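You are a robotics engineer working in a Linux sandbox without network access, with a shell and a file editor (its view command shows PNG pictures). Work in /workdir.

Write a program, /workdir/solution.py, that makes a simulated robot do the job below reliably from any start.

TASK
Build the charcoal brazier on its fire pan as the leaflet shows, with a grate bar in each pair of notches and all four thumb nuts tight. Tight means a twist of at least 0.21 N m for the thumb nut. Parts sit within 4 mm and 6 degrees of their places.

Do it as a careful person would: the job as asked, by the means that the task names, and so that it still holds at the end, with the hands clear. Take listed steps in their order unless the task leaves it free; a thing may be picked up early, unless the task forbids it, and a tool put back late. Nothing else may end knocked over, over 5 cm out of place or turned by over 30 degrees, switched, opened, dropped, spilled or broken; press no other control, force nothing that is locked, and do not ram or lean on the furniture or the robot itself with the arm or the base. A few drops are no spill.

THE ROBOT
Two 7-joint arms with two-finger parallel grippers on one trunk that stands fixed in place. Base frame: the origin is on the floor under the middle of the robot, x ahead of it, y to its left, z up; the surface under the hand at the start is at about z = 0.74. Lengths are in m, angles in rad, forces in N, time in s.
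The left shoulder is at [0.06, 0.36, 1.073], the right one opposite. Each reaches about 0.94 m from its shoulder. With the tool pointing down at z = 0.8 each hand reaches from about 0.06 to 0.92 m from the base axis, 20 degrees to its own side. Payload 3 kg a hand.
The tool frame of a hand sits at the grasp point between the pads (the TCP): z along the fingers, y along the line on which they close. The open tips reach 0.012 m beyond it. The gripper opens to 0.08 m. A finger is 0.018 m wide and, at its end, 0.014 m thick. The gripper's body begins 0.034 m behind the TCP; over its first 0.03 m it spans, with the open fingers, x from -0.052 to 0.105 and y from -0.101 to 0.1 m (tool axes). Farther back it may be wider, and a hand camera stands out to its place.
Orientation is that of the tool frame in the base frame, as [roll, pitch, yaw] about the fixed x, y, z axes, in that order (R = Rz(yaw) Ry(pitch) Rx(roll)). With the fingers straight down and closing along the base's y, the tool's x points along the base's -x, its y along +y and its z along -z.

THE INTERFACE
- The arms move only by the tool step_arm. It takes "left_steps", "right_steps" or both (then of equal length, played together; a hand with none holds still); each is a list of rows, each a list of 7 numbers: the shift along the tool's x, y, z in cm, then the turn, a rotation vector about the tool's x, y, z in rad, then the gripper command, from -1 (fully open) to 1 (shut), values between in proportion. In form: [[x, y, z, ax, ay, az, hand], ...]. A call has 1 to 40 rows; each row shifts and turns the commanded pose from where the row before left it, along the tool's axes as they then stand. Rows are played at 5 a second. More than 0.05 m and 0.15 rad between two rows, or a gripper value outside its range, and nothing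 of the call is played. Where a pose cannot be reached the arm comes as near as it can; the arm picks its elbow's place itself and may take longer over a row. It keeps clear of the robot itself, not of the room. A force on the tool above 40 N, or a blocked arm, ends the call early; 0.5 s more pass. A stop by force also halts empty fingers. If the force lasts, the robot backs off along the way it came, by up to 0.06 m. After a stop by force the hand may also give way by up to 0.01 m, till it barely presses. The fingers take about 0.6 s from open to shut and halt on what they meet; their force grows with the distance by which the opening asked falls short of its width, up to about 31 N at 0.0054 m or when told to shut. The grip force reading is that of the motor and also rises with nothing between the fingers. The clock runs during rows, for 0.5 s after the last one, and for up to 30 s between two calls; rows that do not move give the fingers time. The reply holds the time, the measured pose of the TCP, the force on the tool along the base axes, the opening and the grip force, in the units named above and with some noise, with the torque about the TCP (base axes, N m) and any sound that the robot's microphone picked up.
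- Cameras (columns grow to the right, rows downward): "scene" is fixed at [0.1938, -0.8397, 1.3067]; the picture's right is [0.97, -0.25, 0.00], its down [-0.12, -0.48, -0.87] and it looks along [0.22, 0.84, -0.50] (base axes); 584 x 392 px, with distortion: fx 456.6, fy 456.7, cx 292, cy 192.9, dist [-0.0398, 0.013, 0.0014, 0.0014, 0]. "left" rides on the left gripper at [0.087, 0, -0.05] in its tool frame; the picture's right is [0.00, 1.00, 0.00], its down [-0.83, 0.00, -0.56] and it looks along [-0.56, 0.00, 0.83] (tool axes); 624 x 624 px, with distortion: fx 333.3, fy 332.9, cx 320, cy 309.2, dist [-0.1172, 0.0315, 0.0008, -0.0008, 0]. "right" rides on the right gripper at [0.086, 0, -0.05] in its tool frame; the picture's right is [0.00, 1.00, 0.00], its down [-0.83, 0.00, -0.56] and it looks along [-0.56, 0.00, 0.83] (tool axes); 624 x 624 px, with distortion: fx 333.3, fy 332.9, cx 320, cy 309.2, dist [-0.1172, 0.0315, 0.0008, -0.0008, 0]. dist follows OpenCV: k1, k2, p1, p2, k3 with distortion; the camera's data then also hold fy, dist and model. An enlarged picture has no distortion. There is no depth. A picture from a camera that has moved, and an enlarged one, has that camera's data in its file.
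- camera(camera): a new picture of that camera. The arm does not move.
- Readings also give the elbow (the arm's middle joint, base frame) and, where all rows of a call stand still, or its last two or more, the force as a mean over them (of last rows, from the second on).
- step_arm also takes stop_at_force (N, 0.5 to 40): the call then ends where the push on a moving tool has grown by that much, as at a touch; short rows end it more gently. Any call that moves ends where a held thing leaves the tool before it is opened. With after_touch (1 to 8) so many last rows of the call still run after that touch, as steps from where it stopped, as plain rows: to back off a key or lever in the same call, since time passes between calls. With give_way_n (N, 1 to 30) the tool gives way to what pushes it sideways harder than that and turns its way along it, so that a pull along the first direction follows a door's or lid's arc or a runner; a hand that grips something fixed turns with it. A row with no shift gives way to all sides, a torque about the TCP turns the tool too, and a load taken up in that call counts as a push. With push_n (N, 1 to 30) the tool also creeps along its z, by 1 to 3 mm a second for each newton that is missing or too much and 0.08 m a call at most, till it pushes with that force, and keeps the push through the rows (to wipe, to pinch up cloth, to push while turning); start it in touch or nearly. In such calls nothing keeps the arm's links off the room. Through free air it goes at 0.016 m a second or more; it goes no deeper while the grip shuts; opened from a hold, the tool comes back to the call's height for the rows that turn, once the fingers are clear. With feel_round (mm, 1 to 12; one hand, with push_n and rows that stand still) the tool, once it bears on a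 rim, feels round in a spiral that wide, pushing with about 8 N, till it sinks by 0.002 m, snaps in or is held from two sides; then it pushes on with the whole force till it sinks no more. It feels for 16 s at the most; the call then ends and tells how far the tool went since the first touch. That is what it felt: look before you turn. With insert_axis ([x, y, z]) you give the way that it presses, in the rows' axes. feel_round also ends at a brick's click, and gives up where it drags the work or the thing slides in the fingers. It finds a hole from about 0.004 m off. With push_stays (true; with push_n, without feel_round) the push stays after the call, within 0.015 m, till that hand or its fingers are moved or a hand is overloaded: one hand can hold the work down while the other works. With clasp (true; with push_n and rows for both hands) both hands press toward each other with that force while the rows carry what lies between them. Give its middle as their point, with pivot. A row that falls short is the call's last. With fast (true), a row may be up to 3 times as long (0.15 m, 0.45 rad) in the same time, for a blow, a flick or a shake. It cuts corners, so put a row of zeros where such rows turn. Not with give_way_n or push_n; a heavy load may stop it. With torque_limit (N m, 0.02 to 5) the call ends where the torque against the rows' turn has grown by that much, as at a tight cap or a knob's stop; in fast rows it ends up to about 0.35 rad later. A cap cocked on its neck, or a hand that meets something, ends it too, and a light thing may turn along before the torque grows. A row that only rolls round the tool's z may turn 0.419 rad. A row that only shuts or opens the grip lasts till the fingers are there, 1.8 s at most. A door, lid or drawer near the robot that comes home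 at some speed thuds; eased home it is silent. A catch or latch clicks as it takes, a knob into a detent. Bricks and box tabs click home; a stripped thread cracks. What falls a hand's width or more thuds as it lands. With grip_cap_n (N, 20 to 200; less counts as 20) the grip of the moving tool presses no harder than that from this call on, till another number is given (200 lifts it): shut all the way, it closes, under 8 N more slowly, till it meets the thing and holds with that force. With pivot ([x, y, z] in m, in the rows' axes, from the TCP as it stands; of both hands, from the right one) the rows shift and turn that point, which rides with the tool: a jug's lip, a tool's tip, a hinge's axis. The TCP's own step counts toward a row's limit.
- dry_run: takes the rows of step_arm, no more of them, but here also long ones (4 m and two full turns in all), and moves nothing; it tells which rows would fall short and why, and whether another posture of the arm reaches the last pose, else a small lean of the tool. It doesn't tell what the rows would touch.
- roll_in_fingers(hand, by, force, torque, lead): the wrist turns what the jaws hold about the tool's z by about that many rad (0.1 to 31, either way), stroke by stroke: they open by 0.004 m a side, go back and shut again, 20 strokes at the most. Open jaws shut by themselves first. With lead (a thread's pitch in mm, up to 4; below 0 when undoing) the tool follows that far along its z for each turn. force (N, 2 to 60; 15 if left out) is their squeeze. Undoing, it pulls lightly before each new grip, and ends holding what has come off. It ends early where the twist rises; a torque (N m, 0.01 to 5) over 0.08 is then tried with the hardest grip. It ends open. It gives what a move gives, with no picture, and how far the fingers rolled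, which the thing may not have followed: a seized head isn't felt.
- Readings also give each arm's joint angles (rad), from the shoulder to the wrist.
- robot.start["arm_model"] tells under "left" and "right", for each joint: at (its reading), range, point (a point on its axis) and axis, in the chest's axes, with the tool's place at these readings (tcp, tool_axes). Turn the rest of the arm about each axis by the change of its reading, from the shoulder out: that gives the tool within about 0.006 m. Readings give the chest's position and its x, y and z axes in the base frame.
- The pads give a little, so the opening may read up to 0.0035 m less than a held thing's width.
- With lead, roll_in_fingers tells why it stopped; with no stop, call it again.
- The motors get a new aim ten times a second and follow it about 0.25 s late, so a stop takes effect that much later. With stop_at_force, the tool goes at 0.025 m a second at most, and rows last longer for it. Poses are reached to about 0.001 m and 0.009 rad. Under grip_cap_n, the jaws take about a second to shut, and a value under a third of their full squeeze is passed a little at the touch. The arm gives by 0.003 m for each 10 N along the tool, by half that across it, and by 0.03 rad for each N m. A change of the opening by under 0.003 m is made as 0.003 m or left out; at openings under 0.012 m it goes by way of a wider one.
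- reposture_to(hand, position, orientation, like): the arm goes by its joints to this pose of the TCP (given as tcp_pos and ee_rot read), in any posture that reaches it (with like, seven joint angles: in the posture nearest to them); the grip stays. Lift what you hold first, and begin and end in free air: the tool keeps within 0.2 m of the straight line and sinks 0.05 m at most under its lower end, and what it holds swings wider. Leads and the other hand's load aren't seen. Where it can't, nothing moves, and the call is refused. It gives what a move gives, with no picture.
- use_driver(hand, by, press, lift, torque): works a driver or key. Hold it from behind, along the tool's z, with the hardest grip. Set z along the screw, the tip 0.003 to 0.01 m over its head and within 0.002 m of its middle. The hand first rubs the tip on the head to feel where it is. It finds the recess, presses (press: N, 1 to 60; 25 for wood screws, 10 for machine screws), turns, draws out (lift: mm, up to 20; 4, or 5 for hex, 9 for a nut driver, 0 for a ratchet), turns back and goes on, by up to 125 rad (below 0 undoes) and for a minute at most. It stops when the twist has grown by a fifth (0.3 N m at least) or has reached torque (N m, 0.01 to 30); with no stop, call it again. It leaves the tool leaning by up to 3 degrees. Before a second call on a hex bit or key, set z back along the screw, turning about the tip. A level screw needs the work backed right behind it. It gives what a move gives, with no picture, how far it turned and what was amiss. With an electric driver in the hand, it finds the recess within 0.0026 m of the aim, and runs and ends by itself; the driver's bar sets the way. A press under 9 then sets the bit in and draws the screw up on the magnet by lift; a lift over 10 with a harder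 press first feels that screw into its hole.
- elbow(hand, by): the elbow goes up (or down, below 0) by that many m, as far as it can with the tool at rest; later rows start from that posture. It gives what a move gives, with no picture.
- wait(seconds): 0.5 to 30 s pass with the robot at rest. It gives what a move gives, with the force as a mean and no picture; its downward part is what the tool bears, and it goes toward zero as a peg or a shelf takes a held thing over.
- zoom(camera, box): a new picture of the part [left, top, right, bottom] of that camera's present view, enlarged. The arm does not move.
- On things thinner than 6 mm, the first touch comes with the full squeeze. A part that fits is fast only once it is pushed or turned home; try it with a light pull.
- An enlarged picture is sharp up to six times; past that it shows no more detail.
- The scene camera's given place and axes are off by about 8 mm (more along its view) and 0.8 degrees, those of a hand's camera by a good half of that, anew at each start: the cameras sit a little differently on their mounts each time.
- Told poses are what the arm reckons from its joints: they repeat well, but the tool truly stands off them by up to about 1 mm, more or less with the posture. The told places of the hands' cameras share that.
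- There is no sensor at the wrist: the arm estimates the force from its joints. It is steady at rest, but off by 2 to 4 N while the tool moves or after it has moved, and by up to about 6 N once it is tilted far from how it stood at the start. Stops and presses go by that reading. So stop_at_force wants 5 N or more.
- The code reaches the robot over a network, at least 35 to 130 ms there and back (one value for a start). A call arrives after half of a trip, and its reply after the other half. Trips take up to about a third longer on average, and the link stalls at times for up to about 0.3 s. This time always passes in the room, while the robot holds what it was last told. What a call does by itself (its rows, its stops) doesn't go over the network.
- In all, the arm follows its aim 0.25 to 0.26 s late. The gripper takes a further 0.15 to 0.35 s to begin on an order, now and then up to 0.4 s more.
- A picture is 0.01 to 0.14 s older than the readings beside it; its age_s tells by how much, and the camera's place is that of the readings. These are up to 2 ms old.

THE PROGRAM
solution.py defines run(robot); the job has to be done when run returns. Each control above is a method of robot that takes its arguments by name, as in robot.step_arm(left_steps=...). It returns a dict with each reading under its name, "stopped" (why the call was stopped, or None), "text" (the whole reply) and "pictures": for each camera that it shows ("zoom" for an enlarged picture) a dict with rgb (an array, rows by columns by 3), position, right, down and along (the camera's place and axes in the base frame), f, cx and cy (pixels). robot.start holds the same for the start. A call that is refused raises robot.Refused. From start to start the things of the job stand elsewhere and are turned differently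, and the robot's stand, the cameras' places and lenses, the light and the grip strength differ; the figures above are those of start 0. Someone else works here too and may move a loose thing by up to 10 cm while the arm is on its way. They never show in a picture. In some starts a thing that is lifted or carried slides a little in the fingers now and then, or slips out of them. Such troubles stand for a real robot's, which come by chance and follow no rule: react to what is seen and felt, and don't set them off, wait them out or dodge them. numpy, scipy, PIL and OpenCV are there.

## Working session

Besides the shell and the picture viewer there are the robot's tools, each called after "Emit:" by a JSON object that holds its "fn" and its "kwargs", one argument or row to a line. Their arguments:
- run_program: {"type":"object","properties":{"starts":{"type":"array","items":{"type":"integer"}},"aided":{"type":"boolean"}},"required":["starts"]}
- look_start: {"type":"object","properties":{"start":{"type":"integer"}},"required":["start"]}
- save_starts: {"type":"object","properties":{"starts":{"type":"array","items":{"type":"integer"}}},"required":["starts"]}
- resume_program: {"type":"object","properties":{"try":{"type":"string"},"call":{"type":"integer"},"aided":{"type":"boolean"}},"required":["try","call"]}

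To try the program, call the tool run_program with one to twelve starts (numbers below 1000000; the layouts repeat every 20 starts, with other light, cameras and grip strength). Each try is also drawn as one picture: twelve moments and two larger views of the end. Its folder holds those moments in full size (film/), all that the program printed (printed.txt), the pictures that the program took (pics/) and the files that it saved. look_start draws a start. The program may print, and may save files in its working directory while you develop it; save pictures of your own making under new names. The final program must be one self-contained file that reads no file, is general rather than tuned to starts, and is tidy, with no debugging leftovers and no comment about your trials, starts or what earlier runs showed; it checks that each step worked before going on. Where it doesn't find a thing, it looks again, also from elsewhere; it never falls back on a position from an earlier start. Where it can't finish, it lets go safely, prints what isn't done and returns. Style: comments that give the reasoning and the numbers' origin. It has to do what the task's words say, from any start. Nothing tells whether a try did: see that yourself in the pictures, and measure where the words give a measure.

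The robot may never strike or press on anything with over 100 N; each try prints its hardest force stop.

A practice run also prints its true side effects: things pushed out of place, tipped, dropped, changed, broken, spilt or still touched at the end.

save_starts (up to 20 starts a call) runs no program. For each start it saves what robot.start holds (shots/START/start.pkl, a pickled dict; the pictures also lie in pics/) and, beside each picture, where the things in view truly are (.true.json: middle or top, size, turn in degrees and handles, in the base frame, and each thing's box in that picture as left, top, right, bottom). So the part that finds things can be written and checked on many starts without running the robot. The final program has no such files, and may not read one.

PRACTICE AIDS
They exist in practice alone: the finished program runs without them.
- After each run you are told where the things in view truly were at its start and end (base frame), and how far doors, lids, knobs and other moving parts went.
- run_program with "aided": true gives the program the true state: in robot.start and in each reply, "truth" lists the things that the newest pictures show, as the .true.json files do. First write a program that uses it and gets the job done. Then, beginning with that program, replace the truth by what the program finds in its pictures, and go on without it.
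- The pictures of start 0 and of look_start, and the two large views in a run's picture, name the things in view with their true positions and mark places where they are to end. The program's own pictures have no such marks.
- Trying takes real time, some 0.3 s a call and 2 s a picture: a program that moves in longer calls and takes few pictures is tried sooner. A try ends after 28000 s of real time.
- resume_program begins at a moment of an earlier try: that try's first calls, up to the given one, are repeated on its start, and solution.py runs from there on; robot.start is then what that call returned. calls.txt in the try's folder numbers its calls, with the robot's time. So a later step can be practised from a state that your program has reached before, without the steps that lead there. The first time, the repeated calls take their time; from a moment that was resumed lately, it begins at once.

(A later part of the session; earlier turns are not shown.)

Emit:
{"fn": "run_program", "kwargs": {
  "starts": [312,313,314,315,316,317,318,319,320,321,322,323]
}}

```text
start 312: the program ran to its end; ended at 2800 s after 1325 calls; force stops 0; side effects: none; picture: runs/046_start312/film.png
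truly, at the start (base frame, m): grooved post middle [0.472, -0.288, 0.785], turned -109.0 degrees; grate bar middle [0.225, 0.456, 0.748], turned -82.0 degrees; grooved post middle [0.293, -0.071, 0.785], turned 17.0 degrees; grate bar middle [0.294, 0.483, 0.748], turned -90.0 degrees; grooved post middle [0.422, -0.306, 0.785], turned -170.0 degrees; grate bar middle [0.336, 0.476, 0.748], turned -87.0 degrees; grooved post middle [0.347, -0.344, 0.785], turned 27.0 degrees; grate bar middle [0.386, 0.47, 0.748], turned -86.0 degrees; vented wind plate middle [0.55, -0.166, 0.791], turned -107.0 degrees; notched side plate middle [0.464, -0.14, 0.791], turned -107.0 degrees; top rail middle [0.437, 0.46, 0.744], turned -90.0 degrees; vented wind plate middle [0.594, -0.179, 0.791], turned -107.0 degrees; notched side plate middle [0.507, -0.153, 0.791], turned -107.0 degrees; top rail middle [0.598, 0.536, 0.744], turned -160.0 degrees; thumb nut middle [0.596, 0.291, 0.747], turned -62.0 degrees; thumb nut middle [0.238, 0.063, 0.747], turned 170.0 degrees
truly, at the end (base frame, m): grooved post middle [0.493, 0.043, 0.809], turned -90.0 degrees; grate bar middle [0.339, 0.158, 0.845], turned -90.0 degrees; grooved post middle [0.494, 0.273, 0.809], turned -1.0 degrees; grate bar middle [0.378, 0.159, 0.845], turned -90.0 degrees; grooved post middle [0.304, 0.274, 0.809], turned -90.0 degrees; grate bar middle [0.419, 0.159, 0.845], turned -90.0 degrees; grooved post middle [0.303, 0.044, 0.809], turned 91.0 degrees; grate bar middle [0.459, 0.158, 0.845], turned -90.0 degrees; vented wind plate middle [0.493, 0.158, 0.807], turned -90.0 degrees; notched side plate middle [0.399, 0.044, 0.807], turned 0.0 degrees; top rail middle [0.4, 0.273, 0.858], turned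 0.0 degrees; vented wind plate middle [0.304, 0.159, 0.807], turned -91.0 degrees; notched side plate middle [0.399, 0.273, 0.807], turned 0.0 degrees; top rail middle [0.398, 0.043, 0.858], turned 180.0 degrees; thumb nut middle [0.493, 0.043, 0.869], turned -149.0 degrees; thumb nut middle [0.304, 0.274, 0.869], turned -47.0 degrees
Setback: the left arm could not reach where it was sent.
Setback: no grate bar was found that can be taken.
The brazier is built and its four nuts are tight.

start 313: the program ran to its end; ended at 2913 s after 1388 calls; force stops 0; side effects: none; picture: runs/046_start313/film.png
truly, at the start (base frame, m): grooved post middle [0.541, -0.424, 0.785], turned -24.0 degrees; grate bar middle [0.245, 0.259, 0.748], turned -86.0 degrees; grooved post middle [0.323, -0.416, 0.785], turned -91.0 degrees; grate bar middle [0.297, 0.302, 0.748], turned -87.0 degrees; grooved post middle [0.485, -0.401, 0.785], turned 146.0 degrees; grate bar middle [0.342, 0.298, 0.748], turned -92.0 degrees; grooved post middle [0.533, -0.281, 0.785], turned 175.0 degrees; grate bar middle [0.39, 0.298, 0.748], turned -91.0 degrees; vented wind plate middle [0.391, -0.258, 0.791], turned -97.0 degrees; notched side plate middle [0.301, -0.248, 0.791], turned -97.0 degrees; top rail middle [0.442, 0.305, 0.744], turned 89.0 degrees; vented wind plate middle [0.436, -0.263, 0.791], turned -97.0 degrees; notched side plate middle [0.346, -0.253, 0.791], turned -97.0 degrees; top rail middle [0.597, 0.362, 0.744], turned 88.0 degrees; thumb nut middle [0.58, -0.03, 0.747], turned 56.0 degrees; thumb nut middle [0.557, -0.13, 0.747], turned 19.0 degrees
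truly, at the end (base frame, m): grooved post middle [0.495, 0.125, 0.809], turned 90.0 degrees; grate bar middle [0.34, 0.009, 0.845], turned 90.0 degrees; grooved post middle [0.303, -0.105, 0.809], turned -91.0 degrees; grate bar middle [0.459, 0.011, 0.845], turned -90.0 degrees; grooved post middle [0.494, -0.105, 0.809], turned -180.0 degrees; grate bar middle [0.42, 0.011, 0.845], turned -90.0 degrees; grooved post middle [0.304, 0.125, 0.809], turned 180.0 degrees; grate bar middle [0.379, 0.011, 0.845], turned -90.0 degrees; vented wind plate middle [0.304, 0.01, 0.807], turned -90.0 degrees; notched side plate middle [0.399, -0.105, 0.807], turned 180.0 degrees; top rail middle [0.4, 0.125, 0.858], turned 180.0 degrees; vented wind plate middle [0.495, 0.011, 0.807], turned -90.0 degrees; notched side plate middle [0.399, 0.126, 0.807], turned 0.0 degrees; top rail middle [0.399, -0.105, 0.858], turned 0.0 degrees; thumb nut middle [0.304, 0.126, 0.869], turned 170.0 degrees; thumb nut middle [0.304, -0.104, 0.869], turned -115.0 degrees
Setback: the grate bar is no longer where it was.
Setback: the thumb nut does not come tight.
The brazier is built and its four nuts are tight.

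start 314: the program ran to its end; ended at 3581 s after 2177 calls; force stops 0; side effects: none; picture: runs/046_start314/film.png
truly, at the start (base frame, m): grooved post middle [0.227, -0.201, 0.785], turned 144.0 degrees; grate bar middle [0.238, 0.266, 0.748], turned -78.0 degrees; grooved post middle [0.37, -0.237, 0.785], turned -11.0 degrees; grate bar middle [0.298, 0.374, 0.748], turned 88.0 degrees; grooved post middle [0.562, -0.136, 0.785], turned 11.0 degrees; grate bar middle [0.338, 0.308, 0.748], turned -88.0 degrees; grooved post middle [0.308, -0.337, 0.785], turned -158.0 degrees; grate bar middle [0.384, 0.286, 0.748], turned 87.0 degrees; vented wind plate middle [0.562, -0.319, 0.791], turned -106.0 degrees; notched side plate middle [0.476, -0.294, 0.791], turned -106.0 degrees; top rail middle [0.439, 0.328, 0.744], turned -87.0 degrees; vented wind plate middle [0.606, -0.331, 0.791], turned -106.0 degrees; notched side plate middle [0.519, -0.306, 0.791], turned -106.0 degrees; top rail middle [0.535, 0.303, 0.744], turned -89.0 degrees; thumb nut middle [0.552, 0.078, 0.747], turned -84.0 degrees; thumb nut middle [0.475, -0.165, 0.747], turned -71.0 degrees
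truly, at the end (base frame, m): grooved post middle [0.303, -0.073, 0.809], turned -180.0 degrees; grate bar middle [0.339, 0.042, 0.845], turned -90.0 degrees; grooved post middle [0.493, 0.157, 0.809], turned -1.0 degrees; grate bar middle [0.378, 0.043, 0.845], turned -90.0 degrees; grooved post middle [0.304, 0.158, 0.809], turned 91.0 degrees; grate bar middle [0.458, 0.042, 0.845], turned -90.0 degrees; grooved post middle [0.493, -0.073, 0.809], turned -89.0 degrees; grate bar middle [0.419, 0.044, 0.845], turned 90.0 degrees; vented wind plate middle [0.303, 0.043, 0.807], turned -90.0 degrees; notched side plate middle [0.398, -0.072, 0.807], turned 180.0 degrees; top rail middle [0.399, -0.073, 0.858], turned 180.0 degrees; vented wind plate middle [0.493, 0.043, 0.807], turned -90.0 degrees; notched side plate middle [0.398, 0.158, 0.807], turned 0.0 degrees; top rail middle [0.399, 0.157, 0.858], turned 0.0 degrees; thumb nut middle [0.304, 0.158, 0.869], turned -153.0 degrees; thumb nut middle [0.493, -0.072, 0.869], turned -118.0 degrees
Setback: the thumb nut slipped out of the fingers.
Setback: it found no way there; nothing moved.
Setback: it found no way there; nothing moved.
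Setback: the upturned nut slipped out of the fingers.
Setback: it found no way there; nothing moved.
Setback: it found no way there; nothing moved.
Setback: it found no way there; nothing moved.
Setback: it found no way there; nothing moved.
Setback: the upturned nut is no longer where it was.
Setback: it found no way there; nothing moved.
Setback: it found no way there; nothing moved.
Setback: it found no way there; nothing moved.
Setback: it found no way there; nothing moved.
Not done. Still to be built in: 1 x thumb nut

start 315: the program ran to its end; ended at 2051 s after 1403 calls; force stops 0; side effects: none; picture: runs/046_start315/film.png
truly, at the start (base frame, m): grooved post middle [0.618, -0.097, 0.785], turned -132.0 degrees; grate bar middle [0.264, 0.411, 0.748], turned -91.0 degrees; grooved post middle [0.717, -0.163, 0.785], turned 130.0 degrees; grate bar middle [0.335, 0.412, 0.748], turned -95.0 degrees; grooved post middle [0.304, -0.208, 0.785], turned -79.0 degrees; grate bar middle [0.394, 0.438, 0.748], turned -92.0 degrees; grooved post middle [0.495, -0.379, 0.785], turned -76.0 degrees; grate bar middle [0.445, 0.419, 0.748], turned -86.0 degrees; vented wind plate middle [0.498, -0.206, 0.791], turned -78.0 degrees; notched side plate middle [0.41, -0.225, 0.791], turned -78.0 degrees; top rail middle [0.496, 0.434, 0.744], turned 91.0 degrees; vented wind plate middle [0.542, -0.197, 0.791], turned -78.0 degrees; notched side plate middle [0.454, -0.215, 0.791], turned -78.0 degrees; top rail middle [0.563, 0.396, 0.744], turned -83.0 degrees; thumb nut middle [0.633, 0.303, 0.747], turned -171.0 degrees; thumb nut middle [0.285, -0.106, 0.747], turned -33.0 degrees
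truly, at the end (base frame, m): grooved post middle [0.546, -0.006, 0.809], turned -90.0 degrees; grate bar middle [0.264, 0.411, 0.748], turned -91.0 degrees; grooved post middle [0.354, -0.006, 0.809], turned 180.0 degrees; grate bar middle [0.335, 0.412, 0.748], turned -95.0 degrees; grooved post middle [0.545, 0.225, 0.809], turned -90.0 degrees; grate bar middle [0.394, 0.438, 0.748], turned -92.0 degrees; grooved post middle [0.355, 0.224, 0.809], turned -90.0 degrees; grate bar middle [0.445, 0.419, 0.748], turned -86.0 degrees; vented wind plate middle [0.545, 0.111, 0.807], turned -90.0 degrees; notched side plate middle [0.409, -0.225, 0.791], turned -78.0 degrees; top rail middle [0.496, 0.434, 0.744], turned 91.0 degrees; vented wind plate middle [0.592, -0.191, 0.756], turned -78.0 degrees; notched side plate middle [0.453, -0.215, 0.791], turned -78.0 degrees; top rail middle [0.563, 0.396, 0.744], turned -83.0 degrees; thumb nut middle [0.633, 0.303, 0.747], turned -171.0 degrees; thumb nut middle [0.285, -0.106, 0.747], turned -33.0 degrees
Setback: the vented wind plate slipped out of the fingers.
Setback: the vented wind plate is no longer where it was.
Setback: the vented wind plate is no longer where it was.
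Setback: the vented wind plate is no longer where it was.
Setback: the vented wind plate is no longer where it was.
Setback: the vented wind plate is no longer where it was.
Setback: the vented wind plate is no longer where it was.
Setback: no vented wind plate was found that can be taken.
Setback: no vented wind plate was found that can be taken.
Setback: the vented wind plate is no longer where it was.
Setback: the vented wind plate is no longer where it was.
Setback: the vented wind plate is no longer where it was.
Not done. Still to be built in: 1 x vented wind plate, 2 x notched side plate, 4 x grate bar, 2 x top rail, 4 x thumb nut

start 316: the program ran to its end; ended at 2853 s after 1551 calls; force stops 0; side effects: none; picture: runs/046_start316/film.png
truly, at the start (base frame, m): grooved post middle [0.6, 0.076, 0.785], turned -141.0 degrees; grate bar middle [0.241, 0.418, 0.748], turned -84.0 degrees; grooved post middle [0.244, -0.144, 0.785], turned 134.0 degrees; grate bar middle [0.299, 0.411, 0.748], turned -91.0 degrees; grooved post middle [0.349, -0.217, 0.785], turned 86.0 degrees; grate bar middle [0.34, 0.429, 0.748], turned -93.0 degrees; grooved post middle [0.657, -0.188, 0.785], turned -163.0 degrees; grate bar middle [0.384, 0.41, 0.748], turned -90.0 degrees; vented wind plate middle [0.519, -0.181, 0.791], turned -83.0 degrees; notched side plate middle [0.429, -0.192, 0.791], turned -83.0 degrees; top rail middle [0.436, 0.427, 0.744], turned -94.0 degrees; vented wind plate middle [0.563, -0.175, 0.791], turned -83.0 degrees; notched side plate middle [0.474, -0.186, 0.791], turned -83.0 degrees; top rail middle [0.579, 0.476, 0.744], turned -149.0 degrees; thumb nut middle [0.61, 0.146, 0.747], turned -22.0 degrees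; thumb nut middle [0.374, -0.064, 0.747], turned -95.0 degrees
truly, at the end (base frame, m): grooved post middle [0.493, -0.007, 0.809], turned -180.0 degrees; grate bar middle [0.338, 0.109, 0.845], turned 90.0 degrees; grooved post middle [0.495, 0.223, 0.809], turned 179.0 degrees; grate bar middle [0.379, 0.108, 0.845], turned 90.0 degrees; grooved post middle [0.302, -0.006, 0.809], turned 179.0 degrees; grate bar middle [0.419, 0.109, 0.845], turned -90.0 degrees; grooved post middle [0.304, 0.224, 0.809], turned -90.0 degrees; grate bar middle [0.459, 0.108, 0.845], turned -90.0 degrees; vented wind plate middle [0.304, 0.11, 0.807], turned -90.0 degrees; notched side plate middle [0.399, 0.224, 0.807], turned 0.0 degrees; top rail middle [0.4, 0.224, 0.858], turned 0.0 degrees; vented wind plate middle [0.493, 0.108, 0.807], turned -90.0 degrees; notched side plate middle [0.398, -0.006, 0.807], turned 0.0 degrees; top rail middle [0.397, -0.006, 0.858], turned 0.0 degrees; thumb nut middle [0.493, -0.007, 0.869], turned -114.0 degrees; thumb nut middle [0.304, 0.224, 0.869], turned -49.0 degrees
Setback: the post slipped out of the fingers.
Setback: the grate bar is no longer where it was.
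Setback: the grate bar slipped out of the fingers.
Setback: the grate bar slipped out of the fingers.
The brazier is built and its four nuts are tight.

start 317: the program ran to its end; ended at 2205 s after 1190 calls; force stops 0; side effects: none; picture: runs/046_start317/film.png
truly, at the start (base frame, m): grooved post middle [0.382, -0.113, 0.785], turned 47.0 degrees; grate bar middle [0.28, 0.445, 0.748], turned -94.0 degrees; grooved post middle [0.271, -0.027, 0.785], turned 37.0 degrees; grate bar middle [0.336, 0.452, 0.748], turned -95.0 degrees; grooved post middle [0.576, -0.057, 0.785], turned 152.0 degrees; grate bar middle [0.397, 0.387, 0.748], turned -90.0 degrees; grooved post middle [0.364, -0.374, 0.785], turned 149.0 degrees; grate bar middle [0.444, 0.393, 0.748], turned -89.0 degrees; vented wind plate middle [0.556, -0.212, 0.791], turned -105.0 degrees; notched side plate middle [0.469, -0.188, 0.791], turned -105.0 degrees; top rail middle [0.487, 0.41, 0.744], turned -90.0 degrees; vented wind plate middle [0.599, -0.223, 0.791], turned -105.0 degrees; notched side plate middle [0.512, -0.2, 0.791], turned -105.0 degrees; top rail middle [0.742, 0.433, 0.744], turned -131.0 degrees; thumb nut middle [0.667, 0.075, 0.747], turned -85.0 degrees; thumb nut middle [0.277, 0.151, 0.747], turned -163.0 degrees
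truly, at the end (base frame, m): grooved post middle [0.543, 0.225, 0.809], turned 90.0 degrees; grate bar middle [0.389, 0.11, 0.845], turned 90.0 degrees; grooved post middle [0.352, 0.224, 0.809], turned 89.0 degrees; grate bar middle [0.469, 0.11, 0.845], turned -90.0 degrees; grooved post middle [0.544, -0.005, 0.809], turned 90.0 degrees; grate bar middle [0.508, 0.11, 0.845], turned -90.0 degrees; grooved post middle [0.354, -0.006, 0.809], turned -179.0 degrees; grate bar middle [0.429, 0.11, 0.845], turned -89.0 degrees; vented wind plate middle [0.543, 0.111, 0.807], turned -90.0 degrees; notched side plate middle [0.449, -0.006, 0.807], turned 180.0 degrees; top rail middle [0.449, -0.005, 0.858], turned 0.0 degrees; vented wind plate middle [0.352, 0.11, 0.807], turned -90.0 degrees; notched side plate middle [0.448, 0.225, 0.807], turned 0.0 degrees; top rail middle [0.447, 0.225, 0.858], turned -180.0 degrees; thumb nut middle [0.544, -0.005, 0.869], turned 167.0 degrees; thumb nut middle [0.354, -0.006, 0.869], turned -94.0 degrees
The brazier is built and its four nuts are tight.

start 318: the program ran to its end; ended at 2316 s after 1236 calls; force stops 0; side effects: none; picture: runs/046_start318/film.png
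truly, at the start (base frame, m): grooved post middle [0.559, -0.344, 0.785], turned -85.0 degrees; grate bar middle [0.288, 0.413, 0.748], turned -90.0 degrees; grooved post middle [0.3, 0.061, 0.785], turned 156.0 degrees; grate bar middle [0.344, 0.439, 0.748], turned -87.0 degrees; grooved post middle [0.34, -0.193, 0.785], turned -53.0 degrees; grate bar middle [0.391, 0.413, 0.748], turned -93.0 degrees; grooved post middle [0.64, -0.052, 0.785], turned 54.0 degrees; grate bar middle [0.434, 0.41, 0.748], turned -90.0 degrees; vented wind plate middle [0.516, -0.146, 0.791], turned -102.0 degrees; notched side plate middle [0.428, -0.127, 0.791], turned -102.0 degrees; top rail middle [0.487, 0.412, 0.744], turned -83.0 degrees; vented wind plate middle [0.56, -0.155, 0.791], turned -102.0 degrees; notched side plate middle [0.472, -0.137, 0.791], turned -102.0 degrees; top rail middle [0.564, 0.413, 0.744], turned -87.0 degrees; thumb nut middle [0.623, 0.446, 0.747], turned -7.0 degrees; thumb nut middle [0.403, -0.291, 0.747], turned -113.0 degrees
truly, at the end (base frame, m): grooved post middle [0.355, 0.225, 0.809], turned -91.0 degrees; grate bar middle [0.389, 0.109, 0.845], turned 90.0 degrees; grooved post middle [0.545, -0.006, 0.809], turned 90.0 degrees; grate bar middle [0.429, 0.109, 0.845], turned -90.0 degrees; grooved post middle [0.545, 0.224, 0.809], turned 0.0 degrees; grate bar middle [0.469, 0.109, 0.845], turned -90.0 degrees; grooved post middle [0.354, -0.005, 0.809], turned -1.0 degrees; grate bar middle [0.51, 0.109, 0.845], turned -90.0 degrees; vented wind plate middle [0.545, 0.109, 0.807], turned -90.0 degrees; notched side plate middle [0.45, 0.225, 0.807], turned 0.0 degrees; top rail middle [0.449, -0.006, 0.858], turned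 0.0 degrees; vented wind plate middle [0.355, 0.111, 0.807], turned -90.0 degrees; notched side plate middle [0.449, -0.005, 0.807], turned 0.0 degrees; top rail middle [0.45, 0.224, 0.858], turned 0.0 degrees; thumb nut middle [0.545, 0.224, 0.869], turned -43.0 degrees; thumb nut middle [0.355, 0.225, 0.869], turned -88.0 degrees
Setback: the grate bar is no longer where it was.
The brazier is built and its four nuts are tight.

start 319: the program ran to its end; ended at 2314 s after 1254 calls; force stops 0; side effects: none; picture: runs/046_start319/film.png
truly, at the start (base frame, m): grooved post middle [0.598, 0.063, 0.785], turned 37.0 degrees; grate bar middle [0.277, 0.267, 0.748], turned -88.0 degrees; grooved post middle [0.413, -0.451, 0.785], turned -49.0 degrees; grate bar middle [0.322, 0.298, 0.748], turned 92.0 degrees; grooved post middle [0.627, -0.219, 0.785], turned 150.0 degrees; grate bar middle [0.37, 0.322, 0.748], turned -93.0 degrees; grooved post middle [0.621, -0.404, 0.785], turned 11.0 degrees; grate bar middle [0.426, 0.33, 0.748], turned -87.0 degrees; vented wind plate middle [0.49, -0.275, 0.791], turned -69.0 degrees; notched side plate middle [0.406, -0.308, 0.791], turned -69.0 degrees; top rail middle [0.498, 0.327, 0.744], turned -91.0 degrees; vented wind plate middle [0.531, -0.259, 0.791], turned -69.0 degrees; notched side plate middle [0.448, -0.292, 0.791], turned -69.0 degrees; top rail middle [0.563, 0.323, 0.744], turned -86.0 degrees; thumb nut middle [0.605, -0.088, 0.747], turned -164.0 degrees; thumb nut middle [0.296, -0.157, 0.747], turned 33.0 degrees
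truly, at the end (base frame, m): grooved post middle [0.354, -0.106, 0.809], turned 0.0 degrees; grate bar middle [0.388, 0.01, 0.845], turned -90.0 degrees; grooved post middle [0.545, -0.105, 0.809], turned 0.0 degrees; grate bar middle [0.509, 0.011, 0.845], turned 90.0 degrees; grooved post middle [0.353, 0.124, 0.809], turned -180.0 degrees; grate bar middle [0.469, 0.01, 0.845], turned -90.0 degrees; grooved post middle [0.544, 0.125, 0.809], turned 0.0 degrees; grate bar middle [0.428, 0.01, 0.845], turned -90.0 degrees; vented wind plate middle [0.354, 0.009, 0.807], turned -90.0 degrees; notched side plate middle [0.449, -0.105, 0.807], turned -180.0 degrees; top rail middle [0.448, 0.125, 0.858], turned 0.0 degrees; vented wind plate middle [0.543, 0.011, 0.807], turned -90.0 degrees; notched side plate middle [0.448, 0.125, 0.807], turned 0.0 degrees; top rail middle [0.449, -0.105, 0.858], turned -180.0 degrees; thumb nut middle [0.353, 0.124, 0.869], turned 134.0 degrees; thumb nut middle [0.354, -0.106, 0.869], turned 57.0 degrees
Setback: the grate bar is no longer where it was.
The brazier is built and its four nuts are tight.

start 320: the program ran to its end; ended at 3277 s after 1474 calls; force stops 1, the hardest at 85 N; side effects: none; picture: runs/046_start320/film.png
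truly, at the start (base frame, m): grooved post middle [0.567, 0.14, 0.785], turned 36.0 degrees; grate bar middle [0.229, 0.398, 0.748], turned -96.0 degrees; grooved post middle [0.301, -0.309, 0.785], turned -7.0 degrees; grate bar middle [0.291, 0.395, 0.748], turned -95.0 degrees; grate bar middle [0.352, 0.353, 0.748], turned -90.0 degrees; grooved post middle [0.335, -0.214, 0.785], turned -68.0 degrees; grate bar middle [0.394, 0.363, 0.748], turned -89.0 degrees; vented wind plate middle [0.498, -0.237, 0.791], turned -81.0 degrees; notched side plate middle [0.409, -0.25, 0.791], turned -81.0 degrees; top rail middle [0.443, 0.331, 0.744], turned -94.0 degrees; vented wind plate middle [0.543, -0.23, 0.791], turned -81.0 degrees; notched side plate middle [0.454, -0.243, 0.791], turned -81.0 degrees; top rail middle [0.513, 0.37, 0.744], turned -79.0 degrees; thumb nut middle [0.572, 0.034, 0.747], turned 57.0 degrees; thumb nut middle [0.335, -0.141, 0.747], turned 145.0 degrees; thumb nut middle [0.57, 0.221, 0.747], turned -173.0 degrees
truly, at the end (base frame, m): grooved post middle [0.494, 0.174, 0.809], turned -1.0 degrees; grate bar middle [0.339, 0.06, 0.845], turned 90.0 degrees; grooved post middle [0.493, -0.056, 0.809], turned 0.0 degrees; grate bar middle [0.379, 0.061, 0.845], turned 90.0 degrees; grooved post middle [0.304, -0.055, 0.809], turned 89.0 degrees; grate bar middle [0.458, 0.06, 0.845], turned -90.0 degrees; grooved post middle [0.304, 0.175, 0.809], turned 0.0 degrees; grate bar middle [0.419, 0.06, 0.845], turned -90.0 degrees; vented wind plate middle [0.304, 0.061, 0.807], turned -90.0 degrees; notched side plate middle [0.398, -0.055, 0.807], turned -180.0 degrees; top rail middle [0.398, -0.055, 0.858], turned 180.0 degrees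; vented wind plate middle [0.494, 0.059, 0.807], turned -90.0 degrees; notched side plate middle [0.399, 0.175, 0.807], turned 0.0 degrees; top rail middle [0.399, 0.176, 0.858], turned 0.0 degrees; thumb nut middle [0.494, 0.175, 0.869], turned 76.0 degrees; thumb nut middle [0.303, -0.055, 0.869], turned 120.0 degrees
Setback: the left arm could not reach where it was sent.
The brazier is built and its four nuts are tight.

start 321: the program ran to its end; ended at 2513 s after 1364 calls; force stops 1, the hardest at 40 N; side effects: none; picture: runs/046_start321/film.png
truly, at the start (base frame, m): grooved post middle [0.4, -0.129, 0.785], turned -32.0 degrees; grate bar middle [0.293, 0.426, 0.748], turned -84.0 degrees; grooved post middle [0.393, -0.263, 0.785], turned 95.0 degrees; grate bar middle [0.338, 0.405, 0.748], turned -90.0 degrees; grooved post middle [0.406, -0.359, 0.785], turned -45.0 degrees; grate bar middle [0.387, 0.39, 0.748], turned 93.0 degrees; grooved post middle [0.313, -0.241, 0.785], turned -63.0 degrees; grate bar middle [0.43, 0.422, 0.748], turned -88.0 degrees; vented wind plate middle [0.556, -0.218, 0.791], turned -89.0 degrees; notched side plate middle [0.466, -0.219, 0.791], turned -89.0 degrees; top rail middle [0.478, 0.408, 0.744], turned -94.0 degrees; vented wind plate middle [0.601, -0.217, 0.791], turned -89.0 degrees; notched side plate middle [0.511, -0.218, 0.791], turned -89.0 degrees; top rail middle [0.654, 0.467, 0.744], turned 142.0 degrees; thumb nut middle [0.602, 0.273, 0.747], turned -60.0 degrees; thumb nut middle [0.327, -0.345, 0.747], turned -171.0 degrees
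truly, at the end (base frame, m): grooved post middle [0.545, 0.225, 0.809], turned -1.0 degrees; grate bar middle [0.39, 0.109, 0.845], turned -90.0 degrees; grooved post middle [0.545, -0.005, 0.809], turned 88.0 degrees; grate bar middle [0.43, 0.109, 0.845], turned -90.0 degrees; grooved post middle [0.355, -0.005, 0.809], turned 0.0 degrees; grate bar middle [0.47, 0.109, 0.845], turned 90.0 degrees; grooved post middle [0.355, 0.224, 0.809], turned 0.0 degrees; grate bar middle [0.51, 0.109, 0.845], turned -90.0 degrees; vented wind plate middle [0.545, 0.11, 0.807], turned -90.0 degrees; notched side plate middle [0.45, -0.004, 0.807], turned -180.0 degrees; top rail middle [0.45, 0.224, 0.858], turned 0.0 degrees; vented wind plate middle [0.355, 0.11, 0.807], turned -90.0 degrees; notched side plate middle [0.45, 0.225, 0.807], turned 0.0 degrees; top rail middle [0.45, -0.005, 0.858], turned -180.0 degrees; thumb nut middle [0.545, 0.224, 0.869], turned 137.0 degrees; thumb nut middle [0.354, -0.005, 0.869], turned -175.0 degrees
Setback: the thumb nut is no longer where it was.
Setback: the top rail slipped out of the fingers.
The brazier is built and its four nuts are tight.

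start 322: the program ran to its end; ended at 2324 s after 1194 calls; force stops 0; side effects: none; picture: runs/046_start322/film.png
truly, at the start (base frame, m): grooved post middle [0.337, -0.088, 0.785], turned -106.0 degrees; grate bar middle [0.35, 0.335, 0.748], turned -92.0 degrees; grooved post middle [0.413, -0.272, 0.785], turned 150.0 degrees; grate bar middle [0.388, 0.31, 0.748], turned -90.0 degrees; grooved post middle [0.41, -0.398, 0.785], turned -93.0 degrees; grate bar middle [0.435, 0.292, 0.748], turned -95.0 degrees; grooved post middle [0.412, -0.331, 0.785], turned -23.0 degrees; grate bar middle [0.497, 0.341, 0.748], turned -93.0 degrees; vented wind plate middle [0.587, -0.276, 0.791], turned -80.0 degrees; notched side plate middle [0.499, -0.292, 0.791], turned -80.0 degrees; top rail middle [0.547, 0.311, 0.744], turned -91.0 degrees; vented wind plate middle [0.632, -0.268, 0.791], turned -80.0 degrees; notched side plate middle [0.543, -0.284, 0.791], turned -80.0 degrees; top rail middle [0.617, 0.414, 0.744], turned -86.0 degrees; thumb nut middle [0.787, 0.329, 0.747], turned -12.0 degrees; thumb nut middle [0.531, -0.16, 0.747], turned 148.0 degrees
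truly, at the end (base frame, m): grooved post middle [0.594, 0.125, 0.809], turned 180.0 degrees; grate bar middle [0.439, 0.01, 0.845], turned -90.0 degrees; grooved post middle [0.405, 0.125, 0.809], turned 180.0 degrees; grate bar middle [0.48, 0.01, 0.845], turned -90.0 degrees; grooved post middle [0.404, -0.105, 0.809], turned 0.0 degrees; grate bar middle [0.52, 0.011, 0.845], turned -90.0 degrees; grooved post middle [0.594, -0.105, 0.809], turned 1.0 degrees; grate bar middle [0.56, 0.01, 0.845], turned -90.0 degrees; vented wind plate middle [0.594, 0.009, 0.807], turned -90.0 degrees; notched side plate middle [0.499, -0.106, 0.807], turned 180.0 degrees; top rail middle [0.5, -0.104, 0.858], turned 180.0 degrees; vented wind plate middle [0.405, 0.01, 0.807], turned -90.0 degrees; notched side plate middle [0.5, 0.125, 0.807], turned 0.0 degrees; top rail middle [0.499, 0.125, 0.858], turned 0.0 degrees; thumb nut middle [0.594, -0.105, 0.869], turned -72.0 degrees; thumb nut middle [0.404, -0.105, 0.869], turned 88.0 degrees
The brazier is built and its four nuts are tight.

start 323: the program ran to its end; ended at 2342 s after 1295 calls; force stops 0; side effects: none; picture: runs/046_start323/film.png
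truly, at the start (base frame, m): grooved post middle [0.674, -0.196, 0.785], turned -89.0 degrees; grate bar middle [0.277, 0.466, 0.748], turned -90.0 degrees; grooved post middle [0.45, -0.109, 0.785], turned 99.0 degrees; grate bar middle [0.339, 0.411, 0.748], turned -95.0 degrees; grooved post middle [0.384, -0.115, 0.785], turned -60.0 degrees; grate bar middle [0.391, 0.359, 0.748], turned -94.0 degrees; grooved post middle [0.454, -0.452, 0.785], turned -132.0 degrees; grate bar middle [0.441, 0.366, 0.748], turned -85.0 degrees; vented wind plate middle [0.494, -0.262, 0.791], turned -78.0 degrees; notched side plate middle [0.407, -0.282, 0.791], turned -78.0 degrees; top rail middle [0.493, 0.425, 0.744], turned 88.0 degrees; vented wind plate middle [0.538, -0.252, 0.791], turned -78.0 degrees; notched side plate middle [0.45, -0.272, 0.791], turned -78.0 degrees; top rail middle [0.56, 0.385, 0.744], turned -86.0 degrees; thumb nut middle [0.568, 0.238, 0.747], turned 118.0 degrees; thumb nut middle [0.598, 0.027, 0.747], turned -62.0 degrees
truly, at the end (base frame, m): grooved post middle [0.356, 0.178, 0.809], turned -90.0 degrees; grate bar middle [0.388, 0.061, 0.845], turned 89.0 degrees; grooved post middle [0.546, 0.173, 0.809], turned -178.0 degrees; grate bar middle [0.428, 0.061, 0.845], turned -91.0 degrees; grooved post middle [0.35, -0.052, 0.809], turned -91.0 degrees; grate bar middle [0.509, 0.06, 0.845], turned -91.0 degrees; grooved post middle [0.541, -0.057, 0.809], turned -91.0 degrees; grate bar middle [0.469, 0.06, 0.845], turned -91.0 degrees; vented wind plate middle [0.353, 0.062, 0.807], turned -91.0 degrees; notched side plate middle [0.446, -0.054, 0.807], turned 179.0 degrees; top rail middle [0.45, 0.175, 0.858], turned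 179.0 degrees; vented wind plate middle [0.544, 0.058, 0.807], turned -91.0 degrees; notched side plate middle [0.451, 0.174, 0.807], turned -2.0 degrees; top rail middle [0.447, -0.055, 0.858], turned 179.0 degrees; thumb nut middle [0.351, -0.053, 0.869], turned -83.0 degrees; thumb nut middle [0.546, 0.173, 0.869], turned -128.0 degrees
Setback: the thumb nut is no longer where it was.
The brazier is built and its four nuts are tight.
```

```bash
cd /workdir && cat src/c_arm.py && head -5 runs/046_start320/calls.txt && grep -n -v -E "(step_arm|camera|zoom|dry_run)$" runs/046_start314/calls.txt | tail -70 | tr '\n' ';' | cut -c1-2500
```

```text
# ---------------------------------------------------------------- moving

OVER = np.diag([-1.0, 1.0, -1.0])  # from the tool's axes to the hand's and back
OPEN = 0.08
LOW = TABLE_Z + 0.15  # nothing but the leaflet stands taller than this
CRUISE = 1.1  # at this height the hand and what it holds pass over everything, the leaflet included
CAMERA = pose(-0.087, 0, 0.05)  # the camera's place on the hand
WRIST = pose(z=0.21)  # and that of the wrist's middle


class Arm:
    """One arm. Its poses are the hand's true ones, as far as the calibration tells them."""

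    def __init__(self, robot, side):
        self.robot, self.side = robot, side
        self.sign = 1 if side == "left" else -1
        self.model = robot.start["arm_model"][side]
        self.chest = np.array(robot.start["chest position"])
        self.shoulder = self.chest + self.model["point"][0]
        self.home = pose(0.5, self.sign * 0.25, CRUISE)
        self.errors = np.zeros(14)
        self.held = None  # the thing in the fingers, with its pose in the hand's frame
        self.gripped = 0.0  # the opening when it was taken
        self.read(robot.start)
        self.asked = min(self.opening, OPEN)

    def read(self, reply):
        self.told = np.eye(4)
        self.told[:3, :3] = Rotation.from_euler("xyz", reply[self.side + "_ee_rot"]).as_matrix() @ OVER
        self.told[:3, 3] = reply[self.side + "_tcp_pos"]
        self.joints = np.array(reply[self.side + "_joint angles"])
        self.opening = reply[self.side + "_width"]
        self.force = np.array(reply[self.side + "_contact_force"])
        self.torque = np.array(reply[self.side + "_ft_torque"])
        return reply

    def joint_axes(self):
        """For each joint, the [shift, turn] in the base frame that one radian of it gives the hand;
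        last, that of the whole arm standing higher."""
        T, twists = pose(*self.chest), []
        for axis, point, turn in zip(self.model["axis"], self.model["point"], self.joints - self.model["at"]):
            direction = T[:3, :3] @ axis
            twists.append(np.r_[np.cross(apply(T, point), direction), direction])
            T = T @ pose(*point) @ nudge(np.r_[0, 0, 0, np.array(axis) * turn]) @ inv(pose(*point))
        return np.array(twists + [[0, 0, 1, 0, 0, 0]])

    @property
    def T(self):
        return nudge(self.errors[6:] @ self.joint_axes()) @ self.told

    def levelled(self, T):
        """The pose to ask for so that the fingers truly stand at T's height. The joints tell that to 1 mm;
        the calibration is worse at it, since it cannot tell a low hand from a low camera."""
        return shift(T, [0, 0, self.T[2, 3] - self.told[2, 3]])

    def wrist_roll(self, T):
        """The last joint's angle from the middle of its range, roughly, for a hand that points down."""
        bearing = np.arctan2(*(T[:3, 3] - self.shoulder)[1::-1])
        return wrap(self.sign * (yaw_of(T) - bearing) - np.mean(self.model["range"][6]))

    def radius(self, T):
        """How far out from the shoulder the wrist stands."""
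        return np.linalg.norm((T @ WRIST)[:2, 3] - self.shoulder[:2])

    def fold(self, T):
        """How far the wrist stands inside the circle on which the elbow comes to the end of its range.
        The farther in, the more the arm has to twist sideways to get there."""
        return max(0.295 - self.radius(T), 0)

    def crowds(self, T):
        """Whether the wrist could brush the other arm's shoulder, which the dry run does not always tell.
        Their housings stand out by some 0.11 m each."""
        return np.linalg.norm((T @ WRIST)[:2, 3] - self.shoulder[:2] * [1, -1]) < 0.24

    def wrist_room(self, T, points):
        """The room of the wrist's housing, which stands out 0.15 m toward the elbow and 0.13 m to a side.
        It clears the brazier by itself while the hand points straight down."""
        toward = apply(inv(T), self.shoulder)
        return room([box((-50, 150), 130, (150, 270))], T @ pose(yaw=np.arctan2(toward[1], toward[0])), points)

    def strain(self, T):
        """0 for the most comfortable pose, 1 at the ends of the wrist's roll and of the arm's reach."""
        return np.linalg.norm([self.wrist_roll(T) / 2.7, (self.radius(T) - 0.535) / 0.28, 2 * self.crowds(T)], 4)

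    def between(self, A, B, stride, swing=0.14):
        """Poses from A to B, A left out. The yaw goes the way round that the wrist allows. Downward the
        usual stride is cut to 10 mm: a blow from above then ends at some 80 N, although a stop comes 0.25 s late."""
        turn = angles(B) - angles(A)
        ends = np.array([self.wrist_roll(A), self.wrist_roll(B)])
        # Near the ends of its range only the joint itself tells at which of them the wrist now stands.
        now = self.joints[6] - np.mean(self.model["range"][6])
        unturned = np.abs(wrap(np.array([yaw_of(A), yaw_of(B)]) - yaw_of(self.told))) < 0.05
        rolled = self.sign * np.diff(np.where(unturned, now + wrap(ends - now), ends))[0]
        turn[0] = rolled + wrap(turn[0] - rolled)
        way = B[:3, 3] - A[:3, 3]
        count = int(max(np.linalg.norm(way) / stride, -way[2] / max(0.01, stride / 4), np.abs(turn).sum() / swing)) + 1
        return [pose(*(A[:3, 3] + way * k), *(angles(A) + turn * k)) for k in np.arange(1, count + 1) / count]

    def rows(self, targets, stride, swing=0.14, start=None):
        poses = [self.T if start is None else start]
        for target in targets:
            poses += self.between(poses[-1], target, stride, swing)
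        steps = [inv(A) @ B for A, B in zip(poses, poses[1:])]
        return [[*(OVER @ S[:3, 3] * 100), *(OVER @ Rotation.from_matrix(S[:3, :3]).as_rotvec()), self.command()]
                for S in steps]

    def command(self):
        return 1 - 2 * self.asked / OPEN

    def play(self, rows, exact=True, **options):
        """Play rows; returns why they were stopped, or None. Unless exact, they may fall short."""
        for first in range(0, len(rows), 40):
            chunk = [[float(value) for value in row] for row in rows[first:first + 40]]
            reply = self.read(self.robot.step_arm(**{self.side + "_steps": chunk}, **options))
            if self.held and self.opening < self.gripped / 2:
                name, self.held = self.held.shape.name, None
                raise Trouble(f"the {name} slipped out of the fingers")
            if reply["stopped"]:
                return reply["stopped"].split(";")[0]
            if exact and "out of reach" in reply["text"]:
                raise Trouble(f"the {self.side} arm could not reach where it was sent")
        return None

    def still(self, count):
        return [[0, 0, 0, 0, 0, 0, self.command()]] * count

    def move(self, *targets, stride=0.04, start=None, **options):
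        # The row at rest lets the arm catch up, so that a picture taken next fits the readings.
        stopped = self.play(self.rows(targets, stride, start=start) + self.still(1), **options)
        if stopped:
            raise Trouble(f"the {self.side} arm was stopped: {stopped}")

    def rise(self, by, stride=0.04):
        """Go straight up or, close to the arm's foot or to the end of a joint's range, as nearly so as it can."""
        top = self.T[2, 3] + by
        while by > 0:
            self.move(shift(self.T, [0, 0, by]), stride=stride, exact=False)
            # A row that falls short ends its call, so the rest is asked for again as long as that helps.
            rest = top - self.T[2, 3]
            by = rest if 5 * MM < rest < by - 2 * MM else 0

    def approach(self, target, heights):
        """Come down over a target in stages. The joints' friction leaves the hand some 0.5 mm off
        after each, now this way and now that, so only the mean of these errors is corrected.
        Returns the pose from which the next rows are to be reckoned."""
        start = self.T
        for count, height in enumerate(heights, 2):
            stage = shift(target, [0, 0, height])
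            stopped = self.play(self.rows([stage], 5 * MM, start=start) + self.still(1), stop_at_force=10)
            # Within the last 3 mm, that is a fingertip on the table and does no harm.
            if stopped and self.T[2, 3] > stage[2, 3] + 3 * MM:
                raise Trouble(f"the {self.side} hand met something on its way down")
            error = inv(stage) @ self.T
            start = stage @ nudge(np.r_[error[:3, 3], Rotation.from_matrix(error[:3, :3]).as_rotvec()] / (count - 1))
        return start

    def reaches(self, *targets):
        if any(self.crowds(T) for A, B in zip(targets, targets[1:] + targets[-1:]) for T in self.between(A, B, 0.03)):
            return False
        rows = [[float(value) for value in row] for row in self.rows(targets, 0.3, 0.8)]
        try:
            return "every row is in reach" in self.robot.dry_run(**{self.side + "_steps": rows})["text"]
        except self.robot.Refused:  # the way is too long to be tried
            return False

    def swing(self, T, joints):
        """Rise above everything and go on by the joints to a pose, in the posture nearest to the given one."""
        self.rise(CRUISE - 0.01 - self.T[2, 3])
        if self.T[2, 3] < LOW + 0.06:  # on such a way the hand may sink by 0.05
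            raise Trouble(f"the {self.side} hand cannot be lifted clear")
        turned = Rotation.from_matrix(T[:3, :3] @ OVER).as_euler("xyz").tolist()
        reply = self.read(self.robot.reposture_to(hand=self.side, position=T[:3, 3].tolist(), orientation=turned, like=joints))
        if reply["stopped"]:
            raise Trouble(f"the {self.side} arm was stopped as it swung round")

    def unwind(self):
        """Go home, with the elbow on top and the rolling joints near the middle of their ranges."""
        self.swing(self.home, [0.25, 0, 0, 2.1, 0, 1.0, 0.25])

    def park(self):
        """Turn the arm outward from the upper arm on, so that shoulder and elbow are out of the other arm's way."""
        self.swing(pose(0.37, self.sign * 0.78, CRUISE, self.sign * 0.95), [0, -0.16, -0.89, 2.11, -0.14, 1.14, 0.12])

    def grip(self, opening):
        self.asked = opening
        return self.play(self.still(3))

    def roll(self, by, torque):
        """Turn a nut down its thread, stroke by stroke, till it takes that torque; ends open."""
        reply = self.read(self.robot.roll_in_fingers(hand=self.side, by=float(by), force=30, torque=torque, lead=PITCH / MM))
        self.asked = self.opening
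        return reply

    def look(self):
        return View(self.robot.camera(camera=self.side)["pictures"][self.side], self)

    def zoom(self, view, points, margin):
        """An enlarged picture of some points and a margin round them, from a view just taken."""
        points = np.reshape(points, (-1, 3))
        size = view.rgb.shape[0]
        uv = view.project(points).clip(0, size)
        # Past six times there is no more detail.
        half = np.clip(np.ptp(uv, axis=0).max() / 2 + margin * view.scale(points).max(), size / 12, size / 2)
        middle = ((uv.min(0) + uv.max(0)) / 2).clip(half, size - half)
        frame = [int(value) for value in (*(middle - half), *(middle + half))]
        return View(self.robot.zoom(camera=self.side, box=frame)["pictures"]["zoom"], self)


def viewpoint(target, distance, yaw=0.0, tilt=0.0, lean=0.0, up=0.2):
    """The hand's pose that has the target at a distance before the camera, a little above the
    picture's middle, where the fingers do not hide it. The camera looks 0.6 rad off the tool's z."""
    turned = pose(0, 0, 0, yaw, tilt, lean)
    sight = turned[:3, :3] @ [np.sin(0.6 - up), 0, -np.cos(0.6 - up)]
    return shift(turned, np.asarray(target) - distance * sight) @ inv(CAMERA)


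def calibrate(arm, pan, sightings):
    """Solve for the errors of the arm's camera and joints, and for the pan's place, such that
    the stud tips fall on the pixels where they were seen. Returns each sighting's misfit."""
    spread = np.r_[np.full(3, 6 * MM), np.full(3, 0.01), np.full(7, 0.002), MM, 0.05, 0.05, 0.2]
    start = pan.T

    def misfit(x):
        x = x * spread
        pan.T = pose(*(start[:2, 3] + x[14:16]), TABLE_Z, yaw_of(start) + x[16])
        tips = [stud.at for stud in studs_of(pan)]
        rows = []
        for view, index, pixel in sightings:
            view.correct(x[:14])
            rows.append((view.project(tips[index]) - pixel) / view.scale(tips[index]))
        return np.array(rows)

    def cost(x):
        # A sighting is good to about 0.15 mm; one that is far off is a false match and counts little.
        rows = misfit(x) / (0.15 * MM)
        size = np.linalg.norm(rows, axis=1, keepdims=True) + 1e-9
        return np.r_[(rows / size * np.sqrt(2 * soft ** 2 * (np.hypot(1, size / soft) - 1))).ravel(), x]

    x = np.r_[arm.errors, 0, 0, 0] / spread
    for soft in (10, 1):
        x = least_squares(cost, x, max_nfev=25).x
    arm.errors = (x * spread)[:14]
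    return np.linalg.norm(misfit(x), axis=1)


def place_pan(pan, sightings):
    """The pan's pose from sightings of its studs, and how many of them agree with it. The height
    is given some play, since the told place of the camera is off by up to 1 mm."""
    def posed(x, rise=0.0):
        return pose(*(pan.at[:2] + x[:2]), TABLE_Z + rise, yaw_of(pan.T) + x[2] / 0.15)

    def misfit(x):
        tips = [stud.at for stud in studs_of(Thing(PAN, posed(x, x[3])))]
        rows = [(view.project(tips[i]) - pixel) / view.scale(tips[i]) for view, i, pixel in sightings]
        return np.r_[np.ravel(rows), 0.2 * x[3]]

    result = least_squares(misfit, np.zeros(4), loss="soft_l1", f_scale=0.2 * MM, x_scale=MM)
    return posed(result.x), np.sum(np.linalg.norm(result.fun[:-1].reshape(-1, 2), axis=1) < 0.7 * MM)
1 3.1 s reposture_to
2 4.0 s step_arm
3 5.9 s reposture_to
4 6.0 s dry_run
5 8.1 s step_arm
1181:1181 1986.3 s roll_in_fingers;1224:1224 2047.7 s reposture_to;1248:1248 2066.6 s reposture_to;1249:1249 2068.9 s reposture_to;1262:1262 2090.1 s reposture_to;1263:1263 2092.3 s reposture_to;1281:1281 2116.6 s reposture_to;1282:1282 2119.6 s reposture_to;1316:1316 2167.1 s reposture_to;1317:1317 2170.2 s reposture_to;1335:1335 2195.9 s reposture_to;1336:1336 2198.9 s reposture_to;1368:1368 2305.8 s roll_in_fingers;1370:1370 2369.6 s roll_in_fingers;1371:1371 2404.9 s roll_in_fingers;1418:1418 2465.8 s reposture_to;1419:1419 2468.2 s reposture_to;1460:1460 2541.2 s reposture_to;1480:1480 2559.4 s reposture_to;1481:1481 2561.8 s reposture_to;1494:1494 2582.4 s reposture_to;1495:1495 2585.4 s reposture_to;1529:1529 2640.6 s reposture_to;1549:1549 2658.3 s reposture_to;1550:1550 2660.6 s reposture_to;1563:1563 2681.7 s reposture_to;1564:1564 2684.1 s reposture_to;1601:1601 2746.7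 s reposture_to;1621:1621 2764.9 s reposture_to;1622:1622 2767.9 s reposture_to;1635:1635 2788.7 s reposture_to;1636:1636 2791.0 s reposture_to;1673:1673 2854.8 s reposture_to;1693:1693 2872.6 s reposture_to;1694:1694 2875.6 s reposture_to;1707:1707 2897.3 s reposture_to;1708:1708 2899.7 s reposture_to;1745:1745 2962.6 s reposture_to;1765:1765 2980.7 s reposture_to;1766:1766 2983.7 s reposture_to;1779:1779 3005.8 s reposture_to;1780:1780 3008.2 s reposture_to;1817:1817 3072.5 s reposture_to;1837:1837 3090.3 s reposture_to;1838:1838 3093.3 s reposture_to;1851:1851 3114.4 s reposture_to;1852:1852 3116.7 s reposture_to;1877:1877 3152.9 s reposture_to;1897:1897 3171.0 s reposture_to;1898:1898 3174.0 s reposture_to;1911:1911 3194.8 s reposture_to;1912:1912 3197.8 s reposture_to;1949:1949 3260.7 s reposture_to;1969:1969 3278.1 s reposture_to;1970:1970 3280.5 s reposture_to;1983:1983 3301.3 s reposture_to;1984:1984 3304.4 s reposture_to;2021:2021 3367.1 s reposture_to;2041:2041 3384.8 s reposture_to;2042:2042 3387.8 s reposture_to;2055:2055 3408.4 s reposture_to;2056:2056 3410.8 s reposture_to;2093:2093 3472.5 s reposture_to;2113:2113 3490.0 s reposture_to;2114:2114 3493.0 s reposture_to;2127:2127 3513.7 s reposture_to;2128:2128 3515.9 s reposture_to;2165:2165 3577.5 s reposture_to;2166:2166 3578.3 s reposture_to;2167:2167 3580.7 s reposture_to;
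```

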